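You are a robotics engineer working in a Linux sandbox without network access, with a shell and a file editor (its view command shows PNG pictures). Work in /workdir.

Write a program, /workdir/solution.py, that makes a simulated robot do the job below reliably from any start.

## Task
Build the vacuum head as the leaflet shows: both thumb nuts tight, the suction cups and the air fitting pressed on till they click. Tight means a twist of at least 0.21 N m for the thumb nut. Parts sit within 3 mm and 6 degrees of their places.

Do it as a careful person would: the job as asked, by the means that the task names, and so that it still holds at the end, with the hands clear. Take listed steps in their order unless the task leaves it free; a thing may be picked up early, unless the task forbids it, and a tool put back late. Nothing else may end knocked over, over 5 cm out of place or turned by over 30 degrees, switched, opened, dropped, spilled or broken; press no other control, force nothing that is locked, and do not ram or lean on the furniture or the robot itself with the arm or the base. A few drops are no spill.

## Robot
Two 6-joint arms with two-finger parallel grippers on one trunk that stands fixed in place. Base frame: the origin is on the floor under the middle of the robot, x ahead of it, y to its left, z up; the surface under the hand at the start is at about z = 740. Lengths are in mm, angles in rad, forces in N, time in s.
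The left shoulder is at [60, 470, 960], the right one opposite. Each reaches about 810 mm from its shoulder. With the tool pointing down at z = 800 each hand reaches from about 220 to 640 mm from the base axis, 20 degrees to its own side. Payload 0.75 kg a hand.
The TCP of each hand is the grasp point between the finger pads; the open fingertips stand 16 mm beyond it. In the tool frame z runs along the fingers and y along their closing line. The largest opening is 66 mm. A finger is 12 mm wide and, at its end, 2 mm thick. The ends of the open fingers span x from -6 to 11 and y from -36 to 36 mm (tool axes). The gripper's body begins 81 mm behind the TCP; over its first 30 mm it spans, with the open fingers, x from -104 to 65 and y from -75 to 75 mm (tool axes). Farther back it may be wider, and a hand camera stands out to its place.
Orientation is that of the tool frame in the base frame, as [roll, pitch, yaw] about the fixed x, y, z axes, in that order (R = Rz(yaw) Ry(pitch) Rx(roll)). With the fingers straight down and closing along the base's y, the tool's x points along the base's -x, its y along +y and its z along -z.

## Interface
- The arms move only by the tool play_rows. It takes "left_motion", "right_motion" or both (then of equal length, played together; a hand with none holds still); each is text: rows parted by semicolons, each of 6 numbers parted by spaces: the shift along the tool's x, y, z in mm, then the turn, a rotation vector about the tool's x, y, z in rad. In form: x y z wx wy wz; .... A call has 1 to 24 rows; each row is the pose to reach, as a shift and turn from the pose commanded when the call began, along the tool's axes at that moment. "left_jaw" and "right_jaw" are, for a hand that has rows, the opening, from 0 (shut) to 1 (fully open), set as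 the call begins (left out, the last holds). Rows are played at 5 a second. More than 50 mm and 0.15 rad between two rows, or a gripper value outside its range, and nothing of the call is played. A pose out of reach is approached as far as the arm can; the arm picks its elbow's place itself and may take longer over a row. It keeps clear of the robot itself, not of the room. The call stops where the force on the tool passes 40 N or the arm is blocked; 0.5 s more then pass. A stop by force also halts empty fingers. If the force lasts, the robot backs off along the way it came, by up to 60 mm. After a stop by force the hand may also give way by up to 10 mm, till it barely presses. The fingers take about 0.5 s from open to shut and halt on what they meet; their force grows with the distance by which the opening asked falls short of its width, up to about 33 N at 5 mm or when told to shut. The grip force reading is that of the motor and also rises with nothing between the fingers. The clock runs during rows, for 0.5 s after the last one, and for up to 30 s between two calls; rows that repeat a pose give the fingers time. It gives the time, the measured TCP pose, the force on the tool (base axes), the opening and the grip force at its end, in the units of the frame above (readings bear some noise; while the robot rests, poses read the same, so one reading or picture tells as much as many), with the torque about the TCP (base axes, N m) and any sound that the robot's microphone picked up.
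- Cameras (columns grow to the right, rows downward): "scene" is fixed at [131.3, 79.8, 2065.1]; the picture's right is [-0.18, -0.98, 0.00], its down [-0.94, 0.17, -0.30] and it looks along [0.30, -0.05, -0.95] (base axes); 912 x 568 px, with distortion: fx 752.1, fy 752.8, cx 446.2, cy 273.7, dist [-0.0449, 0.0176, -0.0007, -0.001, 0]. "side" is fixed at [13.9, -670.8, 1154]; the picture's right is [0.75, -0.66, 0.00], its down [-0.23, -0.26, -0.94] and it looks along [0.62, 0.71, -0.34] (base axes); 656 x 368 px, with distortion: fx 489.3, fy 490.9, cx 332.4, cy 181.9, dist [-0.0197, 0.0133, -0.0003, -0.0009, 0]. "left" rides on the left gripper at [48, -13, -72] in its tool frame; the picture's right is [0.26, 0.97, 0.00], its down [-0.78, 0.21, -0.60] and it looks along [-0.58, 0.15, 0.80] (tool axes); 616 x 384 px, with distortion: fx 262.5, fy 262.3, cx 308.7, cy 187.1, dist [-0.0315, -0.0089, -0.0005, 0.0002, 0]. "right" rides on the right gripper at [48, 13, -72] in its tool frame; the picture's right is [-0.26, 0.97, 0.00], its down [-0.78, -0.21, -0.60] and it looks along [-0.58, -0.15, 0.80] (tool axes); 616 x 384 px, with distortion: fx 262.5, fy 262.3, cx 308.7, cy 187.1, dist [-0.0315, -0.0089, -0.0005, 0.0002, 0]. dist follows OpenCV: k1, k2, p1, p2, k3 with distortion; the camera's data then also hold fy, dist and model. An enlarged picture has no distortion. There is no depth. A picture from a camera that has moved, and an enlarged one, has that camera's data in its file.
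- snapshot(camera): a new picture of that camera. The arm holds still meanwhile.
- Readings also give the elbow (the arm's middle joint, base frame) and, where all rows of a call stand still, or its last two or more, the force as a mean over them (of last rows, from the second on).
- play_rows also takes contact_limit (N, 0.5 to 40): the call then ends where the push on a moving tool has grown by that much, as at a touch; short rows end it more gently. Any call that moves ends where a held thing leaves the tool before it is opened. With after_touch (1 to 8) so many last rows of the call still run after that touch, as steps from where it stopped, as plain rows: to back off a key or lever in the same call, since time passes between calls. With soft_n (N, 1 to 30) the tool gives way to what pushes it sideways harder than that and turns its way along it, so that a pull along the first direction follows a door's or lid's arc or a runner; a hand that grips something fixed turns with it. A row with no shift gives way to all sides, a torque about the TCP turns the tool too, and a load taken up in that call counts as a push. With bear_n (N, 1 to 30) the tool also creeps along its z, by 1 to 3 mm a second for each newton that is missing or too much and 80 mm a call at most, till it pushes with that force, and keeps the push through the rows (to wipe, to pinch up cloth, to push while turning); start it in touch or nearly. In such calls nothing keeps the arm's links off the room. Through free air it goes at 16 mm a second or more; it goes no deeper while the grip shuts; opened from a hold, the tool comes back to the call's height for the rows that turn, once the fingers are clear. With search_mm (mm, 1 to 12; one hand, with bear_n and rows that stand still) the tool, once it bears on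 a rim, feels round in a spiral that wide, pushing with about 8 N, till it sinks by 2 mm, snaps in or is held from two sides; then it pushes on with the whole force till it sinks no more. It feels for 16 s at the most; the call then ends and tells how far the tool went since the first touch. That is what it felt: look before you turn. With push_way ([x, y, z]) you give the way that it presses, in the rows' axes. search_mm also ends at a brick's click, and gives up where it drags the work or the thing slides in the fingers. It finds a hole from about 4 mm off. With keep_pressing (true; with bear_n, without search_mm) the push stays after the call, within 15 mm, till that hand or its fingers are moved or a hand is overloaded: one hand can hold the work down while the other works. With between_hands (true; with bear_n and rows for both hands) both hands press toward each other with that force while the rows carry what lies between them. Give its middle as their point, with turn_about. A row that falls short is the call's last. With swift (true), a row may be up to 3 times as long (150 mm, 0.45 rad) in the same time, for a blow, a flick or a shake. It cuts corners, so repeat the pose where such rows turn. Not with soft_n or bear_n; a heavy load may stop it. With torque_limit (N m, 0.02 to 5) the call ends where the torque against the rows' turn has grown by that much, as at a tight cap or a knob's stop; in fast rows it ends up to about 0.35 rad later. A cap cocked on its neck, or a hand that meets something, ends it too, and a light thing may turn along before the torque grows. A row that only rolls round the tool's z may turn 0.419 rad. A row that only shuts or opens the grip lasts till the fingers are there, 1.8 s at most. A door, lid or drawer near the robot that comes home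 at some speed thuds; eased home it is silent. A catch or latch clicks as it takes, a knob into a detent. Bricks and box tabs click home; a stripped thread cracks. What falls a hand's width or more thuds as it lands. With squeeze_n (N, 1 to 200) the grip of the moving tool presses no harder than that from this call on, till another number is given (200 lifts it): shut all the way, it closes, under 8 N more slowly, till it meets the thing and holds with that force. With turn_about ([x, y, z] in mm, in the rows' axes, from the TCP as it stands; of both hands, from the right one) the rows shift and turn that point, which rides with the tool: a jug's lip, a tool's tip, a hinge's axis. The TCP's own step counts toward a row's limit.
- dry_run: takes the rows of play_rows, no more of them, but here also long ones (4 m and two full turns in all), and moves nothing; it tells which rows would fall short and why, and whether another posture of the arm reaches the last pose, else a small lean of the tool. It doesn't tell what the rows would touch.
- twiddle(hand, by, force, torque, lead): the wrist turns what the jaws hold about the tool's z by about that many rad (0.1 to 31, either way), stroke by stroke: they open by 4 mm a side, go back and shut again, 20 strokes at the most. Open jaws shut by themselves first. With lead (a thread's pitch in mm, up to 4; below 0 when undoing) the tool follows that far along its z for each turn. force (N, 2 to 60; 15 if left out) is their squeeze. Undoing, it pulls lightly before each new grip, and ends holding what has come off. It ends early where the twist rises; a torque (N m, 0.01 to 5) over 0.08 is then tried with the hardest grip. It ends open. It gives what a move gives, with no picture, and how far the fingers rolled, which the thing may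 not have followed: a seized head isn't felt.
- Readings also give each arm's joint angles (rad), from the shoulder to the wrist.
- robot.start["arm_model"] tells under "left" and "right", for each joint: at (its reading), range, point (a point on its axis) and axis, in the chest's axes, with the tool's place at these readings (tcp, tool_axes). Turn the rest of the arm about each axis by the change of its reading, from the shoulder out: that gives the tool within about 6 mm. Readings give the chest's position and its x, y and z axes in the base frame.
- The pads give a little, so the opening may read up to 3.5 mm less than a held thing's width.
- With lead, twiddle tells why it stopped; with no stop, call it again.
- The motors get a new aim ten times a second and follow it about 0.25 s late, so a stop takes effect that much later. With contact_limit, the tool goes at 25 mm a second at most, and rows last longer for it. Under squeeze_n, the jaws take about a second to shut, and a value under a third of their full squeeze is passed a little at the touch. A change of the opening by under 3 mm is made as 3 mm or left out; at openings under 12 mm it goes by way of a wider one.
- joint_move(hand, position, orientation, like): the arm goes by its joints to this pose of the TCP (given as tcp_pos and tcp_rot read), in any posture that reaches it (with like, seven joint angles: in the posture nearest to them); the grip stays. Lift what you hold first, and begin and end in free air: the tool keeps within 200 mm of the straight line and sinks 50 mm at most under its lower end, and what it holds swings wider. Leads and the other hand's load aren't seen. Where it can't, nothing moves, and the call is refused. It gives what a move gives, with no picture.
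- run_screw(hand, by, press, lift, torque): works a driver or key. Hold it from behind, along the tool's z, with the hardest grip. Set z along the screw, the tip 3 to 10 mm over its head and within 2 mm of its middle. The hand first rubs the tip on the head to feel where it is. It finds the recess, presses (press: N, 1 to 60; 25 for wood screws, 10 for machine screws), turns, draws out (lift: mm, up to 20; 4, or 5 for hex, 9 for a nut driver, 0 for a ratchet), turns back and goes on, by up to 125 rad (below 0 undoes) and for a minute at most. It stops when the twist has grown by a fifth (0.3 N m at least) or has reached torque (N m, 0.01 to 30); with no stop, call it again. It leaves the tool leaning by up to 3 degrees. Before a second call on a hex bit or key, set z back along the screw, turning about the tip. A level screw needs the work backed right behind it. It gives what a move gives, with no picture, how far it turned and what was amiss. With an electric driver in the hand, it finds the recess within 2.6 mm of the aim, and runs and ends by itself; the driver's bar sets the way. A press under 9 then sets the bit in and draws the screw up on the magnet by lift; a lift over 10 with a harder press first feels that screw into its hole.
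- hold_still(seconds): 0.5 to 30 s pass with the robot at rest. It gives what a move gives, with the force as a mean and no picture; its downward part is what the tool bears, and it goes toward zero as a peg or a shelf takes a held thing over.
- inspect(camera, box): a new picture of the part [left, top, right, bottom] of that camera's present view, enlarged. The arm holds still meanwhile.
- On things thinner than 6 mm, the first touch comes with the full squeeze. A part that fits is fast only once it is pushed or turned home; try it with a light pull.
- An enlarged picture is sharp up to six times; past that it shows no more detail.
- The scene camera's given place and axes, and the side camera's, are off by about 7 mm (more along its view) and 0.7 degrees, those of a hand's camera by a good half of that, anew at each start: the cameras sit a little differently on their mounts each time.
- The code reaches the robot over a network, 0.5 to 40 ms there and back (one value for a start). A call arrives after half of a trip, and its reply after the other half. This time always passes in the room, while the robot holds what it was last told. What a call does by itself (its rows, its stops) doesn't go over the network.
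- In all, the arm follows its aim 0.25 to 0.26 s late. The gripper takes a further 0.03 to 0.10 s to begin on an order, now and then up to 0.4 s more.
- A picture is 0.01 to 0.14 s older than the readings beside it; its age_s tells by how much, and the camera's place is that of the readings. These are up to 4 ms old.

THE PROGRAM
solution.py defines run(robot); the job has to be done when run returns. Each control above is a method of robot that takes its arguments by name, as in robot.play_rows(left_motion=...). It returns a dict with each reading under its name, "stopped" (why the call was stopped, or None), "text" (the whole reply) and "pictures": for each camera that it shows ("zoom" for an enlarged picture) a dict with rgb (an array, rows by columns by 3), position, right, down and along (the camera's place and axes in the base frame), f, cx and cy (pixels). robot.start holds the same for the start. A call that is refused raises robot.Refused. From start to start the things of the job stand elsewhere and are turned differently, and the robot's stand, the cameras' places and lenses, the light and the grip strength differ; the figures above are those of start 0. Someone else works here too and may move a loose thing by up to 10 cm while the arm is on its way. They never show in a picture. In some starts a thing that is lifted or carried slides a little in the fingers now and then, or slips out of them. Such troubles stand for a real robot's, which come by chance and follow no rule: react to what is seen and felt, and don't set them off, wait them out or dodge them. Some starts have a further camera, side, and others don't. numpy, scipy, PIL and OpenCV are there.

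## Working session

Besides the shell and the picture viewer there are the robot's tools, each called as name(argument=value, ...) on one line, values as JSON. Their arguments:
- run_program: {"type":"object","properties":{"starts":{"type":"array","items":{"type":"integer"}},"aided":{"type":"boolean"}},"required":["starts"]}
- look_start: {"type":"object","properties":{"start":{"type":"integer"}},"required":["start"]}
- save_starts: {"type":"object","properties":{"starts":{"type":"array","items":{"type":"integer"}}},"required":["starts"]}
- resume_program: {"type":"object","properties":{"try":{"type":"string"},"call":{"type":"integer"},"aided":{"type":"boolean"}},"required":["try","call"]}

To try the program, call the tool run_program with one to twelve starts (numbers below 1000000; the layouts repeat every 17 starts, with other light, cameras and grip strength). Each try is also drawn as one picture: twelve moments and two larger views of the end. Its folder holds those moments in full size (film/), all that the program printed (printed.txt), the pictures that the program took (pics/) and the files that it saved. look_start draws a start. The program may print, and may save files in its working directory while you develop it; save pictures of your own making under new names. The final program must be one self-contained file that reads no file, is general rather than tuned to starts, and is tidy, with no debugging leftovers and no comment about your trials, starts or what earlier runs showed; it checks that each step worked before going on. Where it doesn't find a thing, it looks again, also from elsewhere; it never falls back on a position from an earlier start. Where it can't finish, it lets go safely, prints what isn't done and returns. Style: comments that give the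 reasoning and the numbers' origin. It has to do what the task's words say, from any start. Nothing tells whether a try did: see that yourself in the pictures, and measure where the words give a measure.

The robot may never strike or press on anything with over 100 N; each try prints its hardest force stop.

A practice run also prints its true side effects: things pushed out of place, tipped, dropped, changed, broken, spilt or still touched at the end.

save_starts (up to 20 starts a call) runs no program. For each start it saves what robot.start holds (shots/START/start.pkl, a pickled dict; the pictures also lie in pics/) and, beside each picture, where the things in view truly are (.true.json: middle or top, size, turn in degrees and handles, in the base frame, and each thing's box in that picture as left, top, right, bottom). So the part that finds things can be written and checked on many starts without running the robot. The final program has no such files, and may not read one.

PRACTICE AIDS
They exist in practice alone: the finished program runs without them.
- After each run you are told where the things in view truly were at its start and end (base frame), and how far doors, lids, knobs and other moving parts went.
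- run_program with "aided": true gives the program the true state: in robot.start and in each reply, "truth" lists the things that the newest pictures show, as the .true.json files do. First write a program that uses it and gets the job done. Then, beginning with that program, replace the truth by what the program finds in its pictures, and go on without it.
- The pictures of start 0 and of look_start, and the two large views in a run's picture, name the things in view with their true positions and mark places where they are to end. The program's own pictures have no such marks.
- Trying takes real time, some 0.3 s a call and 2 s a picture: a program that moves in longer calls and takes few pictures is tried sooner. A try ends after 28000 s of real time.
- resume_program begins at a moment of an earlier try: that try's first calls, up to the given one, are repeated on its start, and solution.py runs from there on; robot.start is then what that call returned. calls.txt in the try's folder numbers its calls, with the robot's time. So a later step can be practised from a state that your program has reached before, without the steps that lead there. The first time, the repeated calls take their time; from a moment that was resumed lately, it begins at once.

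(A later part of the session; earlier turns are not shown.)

run_program(starts=[0], aided=true)

```text
start 0: the program ran to its end; ended at 0 s after 11 calls; force stops 0; side effects: none; picture: runs/002_start0/film.png
truly, at the start (base frame, mm): flange plate middle [465.0, 10.0, 769.0], turned -55.0 degrees; guide block middle [480.0, 269.0, 752.0], turned -81.0 degrees; keeper plate middle [614.0, 247.0, 745.0], turned -125.0 degrees; brass plunger middle [623.0, -196.0, 773.0], turned -98.0 degrees; brass plunger middle [618.0, -238.0, 773.0], turned -98.0 degrees; brass plunger middle [612.0, -279.0, 773.0], turned -98.0 degrees; suction cup middle [515.0, -176.0, 751.0], turned -82.0 degrees; suction cup middle [480.0, -262.0, 751.0], turned -75.0 degrees; suction cup middle [522.0, -337.0, 751.0], turned -108.0 degrees; thumb nut middle [443.0, -156.0, 748.0], turned -111.0 degrees; thumb nut middle [393.0, -236.0, 748.0], turned -66.0 degrees; air fitting middle [606.0, -321.0, 766.0], turned -98.0 degrees
truly, at the end (base frame, mm): flange plate middle [465.0, 10.0, 769.0], turned -55.0 degrees; guide block middle [480.0, 269.0, 752.0], turned -81.0 degrees; keeper plate middle [614.0, 247.0, 745.0], turned -125.0 degrees; brass plunger middle [623.0, -196.0, 773.0], turned -98.0 degrees; brass plunger middle [618.0, -238.0, 773.0], turned -98.0 degrees; brass plunger middle [612.0, -279.0, 773.0], turned -98.0 degrees; suction cup middle [515.0, -176.0, 751.0], turned -82.0 degrees; suction cup middle [480.0, -262.0, 751.0], turned -75.0 degrees; suction cup middle [522.0, -337.0, 751.0], turned -108.0 degrees; thumb nut middle [443.0, -156.0, 748.0], turned -111.0 degrees; thumb nut middle [393.0, -236.0, 748.0], turned -66.0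 degrees; air fitting middle [606.0, -321.0, 766.0], turned -98.0 degrees
2.07 times; it has an f, cx and cy of its own
{'position': array([  13.9, -670.8, 1154. ]), 'right': array([ 0.7525, -0.6586,  0.    ]), 'down': array([-0.2253, -0.2574, -0.9397]), 'along': array([ 0.6189,  0.7071, -0.3421]), 'f': 1011.9, 'cx': 83.2, 'cy': 231.8, 'age_s': 0.021, 'rgb': (373, 656, 3)}
{'position': array([  13.9, -670.8, 1154. ]), 'right': array([ 0.7525, -0.6586,  0.    ]), 'down': array([-0.2253, -0.2574, -0.9397]), 'along': array([ 0.6189,  0.7071, -0.3421]), 'f': 2669.3, 'cx': 887.1, 'cy': 114.9, 'age_s': 0.045, 'rgb': (373, 656, 3)}
['Refused', 'start']
```

```bash
cd /workdir; ls runs/002_start0 runs/002_start0/pics; cat runs/002_start0/calls.txt; python3 -c "
import cv2,glob,numpy as np
fs=sorted(glob.glob('runs/002_start0/pics/*zoom*.png'))
ims=[cv2.imread(f) for f in fs]
print([i.shape for i in ims])
cv2.imwrite('m1.png',np.vstack([np.hstack(ims[1:3]),np.hstack(ims[3:5]),np.hstack(ims[5:7])]))
cv2.imwrite('m2.png',np.vstack([np.hstack(ims[7:9]),np.hstack(ims[9:11])]))
"
```

```text
runs/002_start0:
calls.txt
film
film.png
pics
printed.txt
solution.py

runs/002_start0/pics:
000_left.json
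000_left.png
000_right.json
000_right.png
000_scene.json
000_scene.png
000_side.json
000_side.png
001_zoom.json
001_zoom.png
002_zoom.json
002_zoom.png
003_zoom.json
003_zoom.png
004_zoom.json
004_zoom.png
005_zoom.json
005_zoom.png
006_zoom.json
006_zoom.png
007_zoom.json
007_zoom.png
008_zoom.json
008_zoom.png
009_zoom.json
009_zoom.png
010_zoom.json
010_zoom.png
011_zoom.json
011_zoom.png
1 0.1 s inspect
2 0.1 s inspect
3 0.1 s inspect
4 0.1 s inspect
5 0.1 s inspect
6 0.1 s inspect
7 0.2 s inspect
8 0.2 s inspect
9 0.2 s inspect
10 0.2 s inspect
11 0.2 s inspect
[(373, 656, 3), (572, 912, 3), (572, 912, 3), (572, 912, 3), (572, 912, 3), (572, 912, 3), (572, 912, 3), (373, 656, 3), (373, 656, 3), (373, 656, 3), (373, 656, 3)]
```

View /workdir/m1.png

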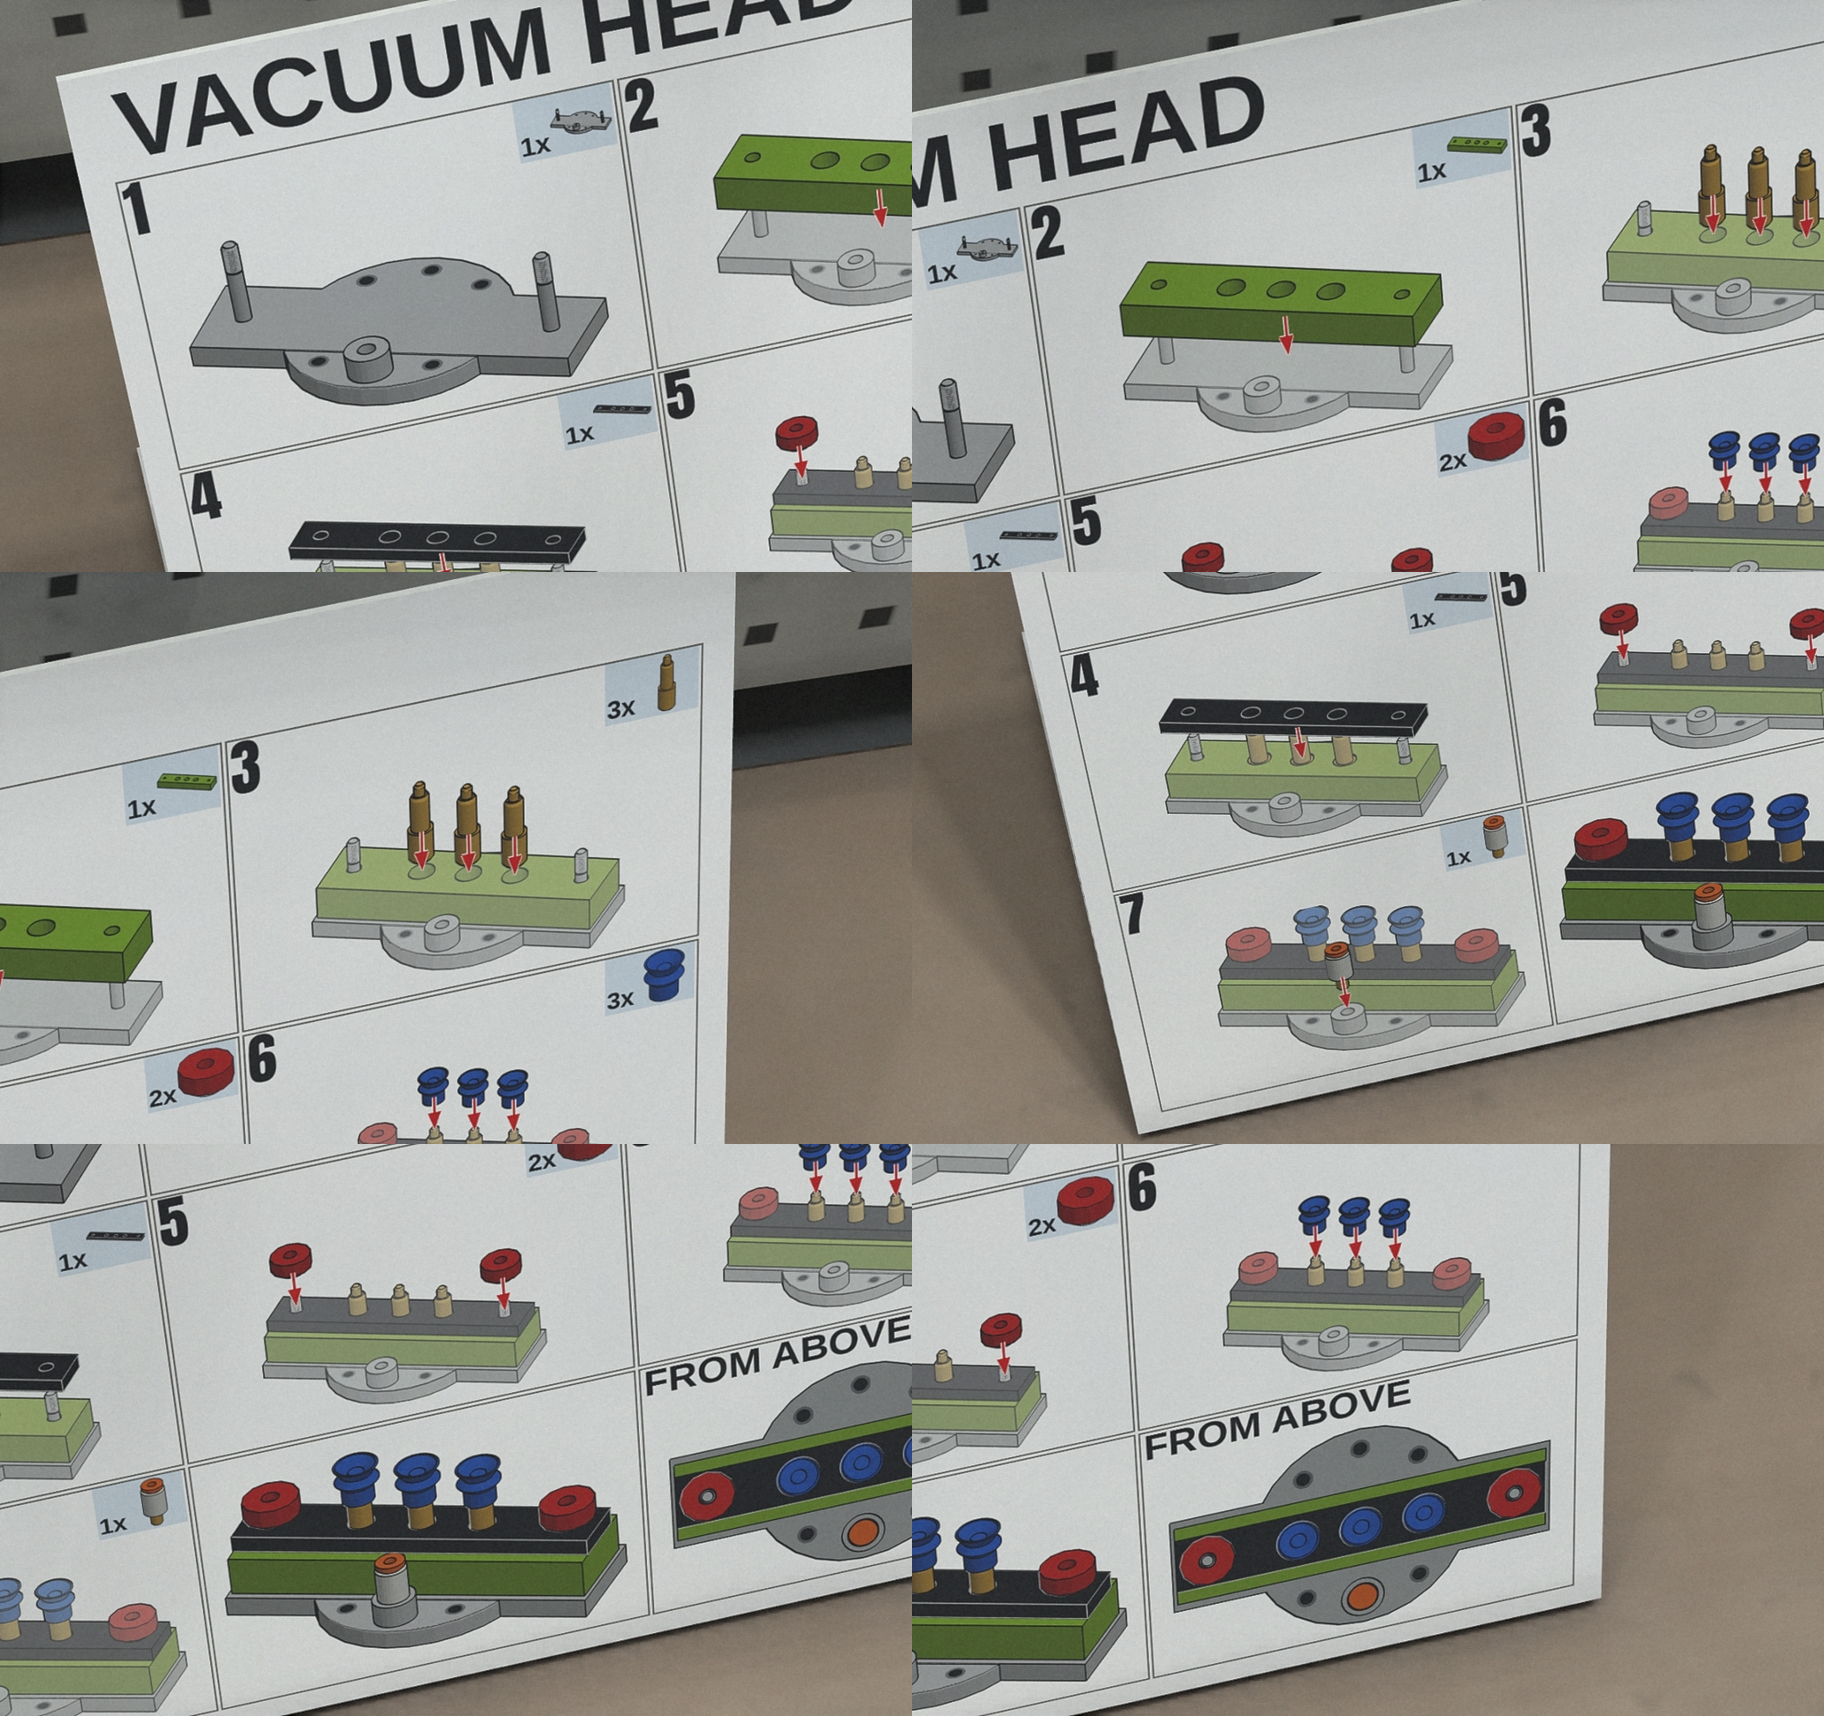

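View /workdir/m2.png

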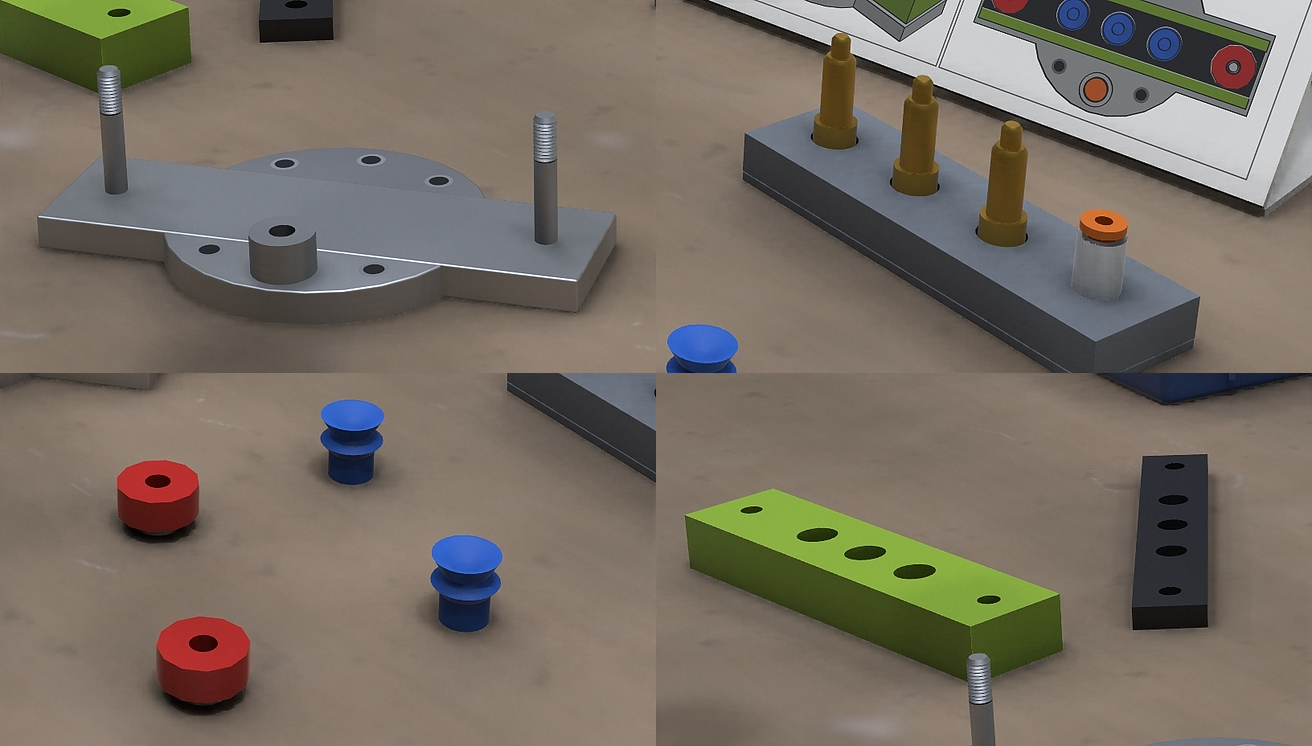

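```bash
cd /workdir; cat > solution.py <<'E'
import numpy as np, time
from scipy.spatial.transform import Rotation as Ro
np.set_printoptions(precision=2,suppress=True,linewidth=200)
def pose(r,h): return np.array(r[h+'_tcp_pos']),Ro.from_euler('xyz',r[h+'_tcp_rot']).as_matrix()
def rows(L): return '; '.join(' '.join('%.4f'%v for v in x) for x in L)
def run(robot):
    r=robot.start
    h='right'
    p,R=pose(r,h)
    def go(q,Q,n,hold=0,**k):
        nonlocal p,R,r
        d=R.T@(np.array(q)-p); w=Ro.from_matrix(R.T@Q).as_rotvec()
        L=[np.r_[d,w]*(i+1)/n for i in range(n)]+[np.r_[d,w]]*hold
        t=time.time()
        r=robot.play_rows(**{h+'_motion':rows(L)},**k)
        p,R=np.array(q,float),Q
        a,A=pose(r,h)
        print('t',r['clock'],'%.1f'%(time.time()-t),'cmd',p,'err',a-p,np.degrees(Ro.from_matrix(A@R.T).as_rotvec()),'F',r[h+'_force'],r['stopped'],list(r['pictures']))
    D=np.diag([-1.,1,-1])
    go([450,-150,900],D,8)
    print(r['text']); print(list(r))
    go([450,-150,900],D,3)
    for x in (451,452,453,454,456,458,460,459,458,457,455,452,450):
        go([x,-150,900],D,1)
    for y in (1,2,3,4,6,8,6,4,2,0):
        go([450,-150+y,900],D,1)
    for z in (1,2,3,4,6,8,6,4,2,0,-4,-8,-20):
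        go([450,-150,900+z],D,1)
    go([520,0,860],D,6)
    r=robot.snapshot(camera='right')
    print(r['text'])
E
```

```text
(no output)
```

run_program(starts=[10])

```text
start 10: the program crashed; ended at 0 s after 1 calls; force stops 0; side effects: none; picture: runs/003_start10/film.png
truly, at the start (base frame, mm): flange plate middle [526.0, 13.0, 769.0], turned -123.0 degrees; guide block middle [400.0, 288.0, 752.0], turned -84.0 degrees; keeper plate middle [654.0, 251.0, 745.0], turned -110.0 degrees; brass plunger middle [574.0, -245.0, 773.0], turned -77.0 degrees; brass plunger middle [583.0, -286.0, 773.0], turned -77.0 degrees; brass plunger middle [593.0, -327.0, 773.0], turned -77.0 degrees; suction cup middle [415.0, -213.0, 751.0], turned -76.0 degrees; suction cup middle [477.0, -233.0, 751.0], turned -118.0 degrees; suction cup middle [513.0, -303.0, 751.0], turned -86.0 degrees; thumb nut middle [576.0, -168.0, 748.0], turned -70.0 degrees; thumb nut middle [388.0, -259.0, 748.0], turned -94.0 degrees; air fitting middle [602.0, -368.0, 766.0], turned -77.0 degrees
truly, at the end (base frame, mm): flange plate middle [526.0, 13.0, 769.0], turned -123.0 degrees; guide block middle [400.0, 288.0, 752.0], turned -84.0 degrees; keeper plate middle [654.0, 251.0, 745.0], turned -110.0 degrees; brass plunger middle [574.0, -245.0, 773.0], turned -77.0 degrees; brass plunger middle [583.0, -286.0, 773.0], turned -77.0 degrees; brass plunger middle [593.0, -327.0, 773.0], turned -77.0 degrees; suction cup middle [415.0, -213.0, 751.0], turned -76.0 degrees; suction cup middle [477.0, -233.0, 751.0], turned -118.0 degrees; suction cup middle [513.0, -303.0, 751.0], turned -86.0 degrees; thumb nut middle [576.0, -168.0, 748.0], turned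 -70.0 degrees; thumb nut middle [388.0, -259.0, 748.0], turned -94.0 degrees; air fitting middle [602.0, -368.0, 766.0], turned -77.0 degrees
Traceback (most recent call last):
  File "solution.py", line 20, in run
    go([450,-150,900],D,8)
    ~~^^^^^^^^^^^^^^^^^^^^
  File "solution.py", line 15, in go
    r=robot.play_rows(**{h+'_motion':rows(L)},**k)
Refused: row 1 steps farther than a row can; nothing moved
```

```bash
cd /workdir; sed -i 's/^        L=\[np.r_/        n=max(n,int(np.linalg.norm(d)\/45)+1)\n        L=[np.r_/' solution.py
```

```text
(no output)
```

run_program(starts=[10])

```text
start 10: the program ran to its end; ended at 33 s after 40 calls; force stops 0; side effects: none; picture: runs/004_start10/film.png
truly, at the start (base frame, mm): flange plate middle [526.0, 13.0, 769.0], turned -123.0 degrees; guide block middle [400.0, 288.0, 752.0], turned -84.0 degrees; keeper plate middle [654.0, 251.0, 745.0], turned -110.0 degrees; brass plunger middle [574.0, -245.0, 773.0], turned -77.0 degrees; brass plunger middle [583.0, -286.0, 773.0], turned -77.0 degrees; brass plunger middle [593.0, -327.0, 773.0], turned -77.0 degrees; suction cup middle [415.0, -213.0, 751.0], turned -76.0 degrees; suction cup middle [477.0, -233.0, 751.0], turned -118.0 degrees; suction cup middle [513.0, -303.0, 751.0], turned -86.0 degrees; thumb nut middle [576.0, -168.0, 748.0], turned -70.0 degrees; thumb nut middle [388.0, -259.0, 748.0], turned -94.0 degrees; air fitting middle [602.0, -368.0, 766.0], turned -77.0 degrees
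truly, at the end (base frame, mm): flange plate middle [526.0, 13.0, 769.0], turned -123.0 degrees; guide block middle [400.0, 288.0, 752.0], turned -84.0 degrees; keeper plate middle [654.0, 251.0, 745.0], turned -110.0 degrees; brass plunger middle [574.0, -245.0, 773.0], turned -77.0 degrees; brass plunger middle [583.0, -286.0, 773.0], turned -77.0 degrees; brass plunger middle [593.0, -327.0, 773.0], turned -77.0 degrees; suction cup middle [415.0, -213.0, 751.0], turned -76.0 degrees; suction cup middle [477.0, -233.0, 751.0], turned -118.0 degrees; suction cup middle [513.0, -303.0, 751.0], turned -86.0 degrees; thumb nut middle [576.0, -168.0, 748.0], turned -70.0 degrees; thumb nut middle [388.0, -259.0, 748.0], turned -94.0 degrees; air fitting middle [602.0, -368.0, 766.0], turned -77.0 degrees; plunger holder middle [588.0, -306.0, 750.0], turned -77.0 degrees; leaflet middle [842.0, -23.0, 873.0], turned -87.0 degrees
.4 -18.6] [-2.1   0.98 -0.07] F [4.3, 2.7, 0.5] None []
t 15.6 0.3 cmd [ 450. -148.  900.] err [  0.7  -8.  -18.5] [-2.1   0.98 -0.07] F [2.5, 1.5, -0.7] None []
t 16.4 1.1 cmd [ 450. -147.  900.] err [  0.   -9.  -18.3] [-2.21  1.03 -0.07] F [-0.6, -0.1, -0.9] None []
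t 17.1 0.3 cmd [ 450. -146.  900.] err [ -1.   -9.1 -18.1] [-2.21  1.09 -0.07] F [-1.5, -0.6, -1.1] None []
t 17.8 0.4 cmd [ 450. -144.  900.] err [ -1.2  -9.7 -16.7] [-2.21  1.03 -0.07] F [-1.5, -1.1, -2.0] None []
t 18.5 0.3 cmd [ 450. -142.  900.] err [ -1.4 -10.1 -15.8] [-1.98  0.92 -0.08] F [-1.4, -0.6, -1.1] None []
t 19.3 0.3 cmd [ 450. -144.  900.] err [ -1.3  -8.  -15.7] [-1.98  0.8  -0.08] F [-0.5, -2.2, -1.0] None []
t 20.0 0.3 cmd [ 450. -146.  900.] err [ -1.2  -5.9 -15.5] [-1.98  0.8  -0.08] F [0.8, 0.1, 0.1] None []
t 20.7 0.3 cmd [ 450. -148.  900.] err [ -0.7  -3.7 -15.3] [-1.92  0.69 -0.08] F [2.6, 2.7, -0.7] None []
t 21.4 1.0 cmd [ 450. -150.  900.] err [ -1.6  -2.7 -18.1] [-1.98  0.8  -0.01] F [3.4, 2.3, -0.8] None []
t 22.1 0.3 cmd [ 450. -150.  901.] err [ -1.7  -2.8 -19.1] [-1.98  0.8  -0.01] F [1.4, 1.6, -0.8] None []
t 22.9 0.3 cmd [ 450. -150.  902.] err [ -2.1  -3.2 -20. ] [-2.1   1.03 -0.02] F [1.0, 2.4, -0.3] None []
t 23.6 0.4 cmd [ 450. -150.  903.] err [ -2.4  -3.7 -20.1] [-2.1   1.03 -0.02] F [3.0, 2.0, -0.9] None []
t 24.3 0.3 cmd [ 450. -150.  904.] err [ -3.1  -4.  -21.1] [-2.33  1.2   0.05] F [0.5, 0.6, -1.1] None []
t 25.0 0.3 cmd [ 450. -150.  906.] err [ -3.8  -4.9 -22.6] [-2.5   1.37  0.05] F [0.6, 0.2, -2.2] None []
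t 25.8 0.3 cmd [ 450. -150.  908.] err [ -4.7  -5.4 -23.3] [-2.61  1.49  0.06] F [0.2, 0.2, -1.4] None []
t 26.5 1.0 cmd [ 450. -150.  906.] err [ -3.9  -5.1 -20.4] [-2.44  1.32  0.06] F [1.7, 1.8, -0.5] None []
t 27.2 0.4 cmd [ 450. -150.  904.] err [ -3.   -4.2 -18.5] [-2.21  1.03  0.11] F [2.3, 1.8, -1.0] None []
t 27.9 0.4 cmd [ 450. -150.  902.] err [ -2.1  -3.9 -16.5] [-2.04  0.8   0.11] F [2.7, 2.7, -0.3] None []
t 28.7 0.3 cmd [ 450. -150.  900.] err [ -1.5  -3.  -14.4] [-1.81  0.57  0.1 ] F [3.3, 2.3, 0.0] None []
t 29.4 0.3 cmd [ 450. -150.  896.] err [ -1.5  -3.3 -12.9] [-1.7   0.51  0.1 ] F [2.4, 1.8, 0.9] None []
t 30.1 0.3 cmd [ 450. -150.  892.] err [ -1.4  -3.3 -11. ] [-1.58  0.4   0.1 ] F [1.9, 2.6, 0.6] None []
t 30.8 0.3 cmd [ 450. -150.  880.] err [-1.  -3.  -5.1] [-1.18 -0.23  0.09] F [0.8, 0.0, 0.6] None []
t 32.5 1.4 cmd [520.   0. 860.] err [-27.1 -67.   -7.5] [-1.98  0.63 -0.08] F [-4.0, -2.7, 0.1] None []
taken
```

```bash
cd /workdir; head -42 runs/004_start10/printed.txt | cut -c1-600
```

```text
t 3.6 1.4 cmd [ 450. -150.  900.] err [ -3.9 -10.2  -9.9] [-1.52  0.51  0.21] F [-2.9, -2.9, 0.3] None []
clock: 3.6
left_tcp_pos: [341.7, 90.8, 1018.7]
left_tcp_rot: [3.124, -0.014, 3.138]
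left_force: [0.1, -0.8, -0.1]
left_ft_torque: [0.04, -0.01, -0.04]
left_width: 65.9
left_gripper_force: 0.0
left_joint angles: [0.932, 0.422, 0.0, 1.119, 0.002, 1.623, 0.929]
left_elbow: [166.0, 328.0, 1209.0]
right_tcp_pos: [446.1, -160.2, 890.1]
right_tcp_rot: [-3.115, -0.009, -3.138]
right_force: [-2.9, -2.9, 0.3]
right_ft_torque: [0.0, -0.03, 0.02]
right_width: 65.9
right_gripper_force: 0.1
right_joint angles: [0.682, 0.576, 0.0, 1.297, -0.016, 1.293, 0.682]
right_elbow: [225.9, -335.9, 1178.9]
right joints allow a turn about the tool's z of: [2.269, -3.665]
chest position: [-0.0, -0.1, 960.0]
chest axes: [[1.0, 0.0, 0.0], [0.0, 1.0, 0.0], [0.0, 0.0, 1.0]]
['stopped', 'text', 'clock', 'left_tcp_pos', 'left_tcp_rot', 'left_force', 'left_ft_torque', 'left_width', 'left_gripper_force', 'left_joint angles', 'left_elbow', 'right_tcp_pos', 'right_tcp_rot', 'right_force', 'right_ft_torque', 'right_width', 'right_gripper_force', 'right_joint angles', 'right_elbow', "right joints allow a turn about the tool's z of", 'chest position', 'chest axes', 'pictures']
t 4.7 0.4 cmd [ 450. -150.  900.] err [-2.6 -9.4 -9.6] [-1.52  0.51  0.1 ] F [-3.0, -2.7, -0.3] None []
t 5.4 0.3 cmd [ 451. -150.  900.] err [ -2.6  -8.4 -10.1] [-1.52  0.46 -0.03] F [-2.8, -2.6, -0.9] None []
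t 6.2 1.1 cmd [ 452. -150.  900.] err [-2.4 -7.3 -9.4] [-1.52  0.46 -0.03] F [-3.8, -4.4, -0.6] None []
t 6.9 0.3 cmd [ 453. -150.  900.] err [-2.2 -6.4 -9.1] [-1.52  0.46 -0.03] F [-3.0, -3.6, -0.2] None []
t 7.6 0.3 cmd [ 454. -150.  900.] err [-2.9 -6.2 -9.5] [-1.52  0.46 -0.03] F [-4.4, -2.8, 0.3] None []
t 8.3 0.4 cmd [ 456. -150.  900.] err [-3.8 -5.5 -9.4] [-1.52  0.46 -0.03] F [-2.6, -2.8, -0.5] None []
t 9.0 0.3 cmd [ 458. -150.  900.] err [-4.4 -4.8 -9.8] [-1.7   0.52  0.04] F [-3.3, -3.3, 0.1] None []
t 9.8 0.4 cmd [ 460. -150.  900.] err [ -5.   -4.3 -10.6] [-1.7   0.51  0.1 ] F [-3.6, -2.5, 0.4] None []
t 10.5 0.3 cmd [ 459. -150.  900.] err [ -3.7  -4.1 -10.6] [-1.58  0.4   0.1 ] F [-1.5, -0.7, 0.5] None []
t 11.2 1.0 cmd [ 458. -150.  900.] err [ -2.6  -4.1 -10.6] [-1.58  0.4   0.1 ] F [-1.8, -1.2, -0.1] None []
t 11.9 0.3 cmd [ 457. -150.  900.] err [ -1.3  -3.9 -10.5] [-1.58  0.4   0.1 ] F [0.0, 0.8, -0.1] None []
t 12.7 0.3 cmd [ 455. -150.  900.] err [  0.2  -4.2 -12.1] [-1.7   0.51  0.1 ] F [2.1, 1.6, 0.6] None []
t 13.5 0.4 cmd [ 452. -150.  900.] err [  1.2  -5.8 -16.3] [-1.87  0.69 -0.02] F [2.9, 2.0, 0.4] None []
t 14.2 0.3 cmd [ 450. -150.  900.] err [  1.5  -7.  -18.5] [-2.1   0.98 -0.07] F [4.1, 3.0, 0.4] None []
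t 14.9 0.3 cmd [ 450. -149.  900.] err [  1.2  -7.4 -18.6] [-2.1   0.98 -0.07] F [4.3, 2.7, 0.5] None []
t 15.6 0.3 cmd [ 450. -148.  900.] err [  0.7  -8.  -18.5] [-2.1   0.98 -0.07] F [2.5, 1.5, -0.7] None []
t 16.4 1.1 cmd [ 450. -147.  900.] err [  0.   -9.  -18.3] [-2.21  1.03 -0.07] F [-0.6, -0.1, -0.9] None []
t 17.1 0.3 cmd [ 450. -146.  900.] err [ -1.   -9.1 -18.1] [-2.21  1.09 -0.07] F [-1.5, -0.6, -1.1] None []
t 17.8 0.4 cmd [ 450. -144.  900.] err [ -1.2  -9.7 -16.7] [-2.21  1.03 -0.07] F [-1.5, -1.1, -2.0] None []
t 18.5 0.3 cmd [ 450. -142.  900.] err [ -1.4 -10.1 -15.8] [-1.98  0.92 -0.08] F [-1.4, -0.6, -1.1] None []
```

```bash
mkdir -p /workdir/dev; cd /workdir; cat > dev/kin0.py <<'E'
import numpy as np, time, pickle
from scipy.spatial.transform import Rotation as Ro
np.set_printoptions(precision=2,suppress=True,linewidth=200)
def TT(p,R):
    T=np.eye(4); T[:3,:3]=R; T[:3,3]=p; return T
def rv(w): return Ro.from_rotvec(w).as_matrix()
def lg(R): return Ro.from_matrix(R).as_rotvec()
def pose(r,h): return TT(r[h+'_tcp_pos'],Ro.from_euler('xyz',r[h+'_tcp_rot']).as_matrix())
def rows(L): return '; '.join(' '.join('%.5f'%v for v in x) for x in L)
class Kin:
    def __init__(s,start,h):
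        m=start['arm_model'][h]; k=[0,1,3,4,5,6]
        C=TT([0,0,960.],np.eye(3))
        s.q0=np.array(m['at'])[k]; s.P=np.array(m['point'])[k]+C[:3,3]; s.A=np.array(m['axis'])[k]; s.A/=np.linalg.norm(s.A,axis=1)[:,None]
        s.T0=C@TT(m['tcp'],Ro.from_matrix(np.array(m['tool_axes']).T).as_matrix())
    def fk(s,q,jac=False):
        T=np.eye(4); ax=[];pt=[]
        for i in range(6):
            ax.append(T[:3,:3]@s.A[i]); pt.append(T[:3,:3]@s.P[i]+T[:3,3])
            R=rv(s.A[i]*(q[i]-s.q0[i])); T=T@TT(s.P[i]-R@s.P[i],R)
        T=T@s.T0
        if not jac: return T
        return T,np.array([np.r_[np.cross(a,T[:3,3]-p),a] for a,p in zip(ax,pt)]).T
    def ik(s,G,q):
        q=np.array(q,float)
        for _ in range(50):
            T,J=s.fk(q,True); e=np.r_[G[:3,3]-T[:3,3],lg(G[:3,:3]@T[:3,:3].T)]
            d=np.linalg.solve(J,e); q+=d/max(1,abs(d).max()/.2)
            if abs(d).max()<1e-7: break
        return q
E
cat dev/kin0.py > solution.py; cat >> solution.py <<'E'
def run(robot):
    r=robot.start; log=[]
    rng=np.random.default_rng(0)
    D=np.diag([-1.,1,-1])
    r=robot.joint_move(hand='left',position=[300,400,950],orientation=[np.pi,0,np.pi]); print(r['text'][:700])
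    h='right'; K=Kin(robot.start,h)
    r=robot.joint_move(hand=h,position=[400,-150,880],orientation=[np.pi,0,np.pi])
    C=TT([400,-150,880],D); qc=K.ik(C,K.q0)
    print(robot.dry_run(right_motion='-100 150 0 0 0 0')['text'])
    def go(q,n=1,hold=0,tag=''):
        nonlocal C,qc,r
        L=[]
        for i in range(n):
            X=np.linalg.inv(C)@K.fk(qc+(q-qc)*(i+1)/n); L.append(np.r_[X[:3,3],lg(X[:3,:3])])
        L+=[L[-1]]*hold
        r=robot.play_rows(**{h+'_motion':rows(L)})
        qc=q.copy(); C=K.fk(q)
        log.append((tag,qc.copy(),{k:v for k,v in r.items() if k not in('pictures',)}))
    go(qc,tag='a')
    for i in range(3): go(qc,tag='still')
    go(qc,hold=10,tag='still10')
    go(qc,hold=20,tag='still20')
    base=qc.copy()
    # triangle sweeps on all joints at once
    seq=list(np.arange(1,13)*.004)+list(.048-np.arange(1,25)*.004)+list(-.048+np.arange(1,13)*.004)
    for s in seq: go(base+s*np.array([1,1,1,1,1,1]),tag='tri')
    for s in (.08,0,-.08,0):
        go(base+s*np.array([1,1,1,1,1,1]),n=4,tag='big')
        go(qc,tag='still');go(qc,hold=5,tag='still5')
    for k in range(25):
        p=[rng.uniform(280,520),rng.uniform(-330,-100),rng.uniform(860,950)]
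        if np.hypot(p[0]-60,p[1]+470)>580: continue
        G=TT(p,rv([0,0,rng.uniform(-.6,.6)])@D)
        q=K.ik(G,qc); go(q,n=12,hold=2,tag='rand')
    pickle.dump((log,{k:v for k,v in robot.start.items() if k!='pictures'}),open('log.pkl','wb'))
E
```

```text
(no output)
```

run_program(starts=[1])

```text
start 1: the program ran to its end; ended at 146 s after 94 calls; force stops 0; side effects: none; picture: runs/005_start1/film.png
truly, at the start (base frame, mm): flange plate middle [552.0, 6.0, 769.0], turned -107.0 degrees; guide block middle [403.0, 205.0, 752.0], turned -102.0 degrees; keeper plate middle [592.0, 239.0, 745.0], turned -65.0 degrees; brass plunger middle [623.0, -195.0, 773.0], turned -90.0 degrees; brass plunger middle [623.0, -237.0, 773.0], turned -90.0 degrees; brass plunger middle [623.0, -279.0, 773.0], turned -90.0 degrees; suction cup middle [463.0, -151.0, 751.0], turned -93.0 degrees; suction cup middle [432.0, -249.0, 751.0], turned -58.0 degrees; suction cup middle [449.0, -310.0, 751.0], turned -120.0 degrees; thumb nut middle [338.0, -117.0, 748.0], turned -109.0 degrees; thumb nut middle [316.0, -215.0, 748.0], turned -96.0 degrees; air fitting middle [623.0, -321.0, 766.0], turned -90.0 degrees; plunger holder middle [623.0, -258.0, 750.0], turned -90.0 degrees
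truly, at the end (base frame, mm): flange plate middle [552.0, 6.0, 769.0], turned -107.0 degrees; guide block middle [403.0, 205.0, 752.0], turned -102.0 degrees; keeper plate middle [592.0, 239.0, 745.0], turned -65.0 degrees; brass plunger middle [623.0, -195.0, 773.0], turned -90.0 degrees; brass plunger middle [623.0, -237.0, 773.0], turned -90.0 degrees; brass plunger middle [623.0, -279.0, 773.0], turned -90.0 degrees; suction cup middle [463.0, -151.0, 751.0], turned -93.0 degrees; suction cup middle [432.0, -249.0, 751.0], turned -58.0 degrees; suction cup middle [449.0, -310.0, 751.0], turned -120.0 degrees; thumb nut middle [338.0, -117.0, 748.0], turned -109.0 degrees; thumb nut middle [316.0, -215.0, 748.0], turned -96.0 degrees; air fitting middle [623.0, -321.0, 766.0], turned -90.0 degrees; plunger holder middle [623.0, -258.0, 750.0], turned -90.0 degrees
clock: 2.0
left_tcp_pos: [299.3, 399.0, 945.7]
left_tcp_rot: [3.135, -0.014, 3.14]
left_force: [1.3, -0.3, 0.7]
left_ft_torque: [0.0, -0.01, 0.01]
left_width: 65.9
left_gripper_force: 0.1
left_joint angles: [0.29, -0.269, 0.0, 2.25, -0.002, 1.178, 0.288]
left_elbow: [38.9, 476.0, 1265.0]
right_tcp_pos: [401.9, -303.5, 1003.9]
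right_tcp_rot: [-3.135, -0.017, -3.14]
right_force: [1.3, 0.3, 0.8]
right_ft_torque: [0.0, 0.03, -0.05]
right_width: 65.9
right_gripper_force: 0.0
right_joint angles: [0.452, 0.096, 0.0, 1.639, 0.002, 1.426, 0.449]
right_elbow: [138.9, -431.9, 1253.0]
chest position: [-0.1, 0.2, 959.9]
chest axes: [[1.0, 0.0, 0.0], [0.0, 1.0, 0.0], [0.0, 0.0, 1.0]]
right hand would fall short: row 1 (row 1: the arm is stretched; short by 51.0 mm and 0.0 rad; no clear posture reaches the last pose from here; it does with the tool turned by [0.367, -0.367, 0.0] rad about the base axes)
```

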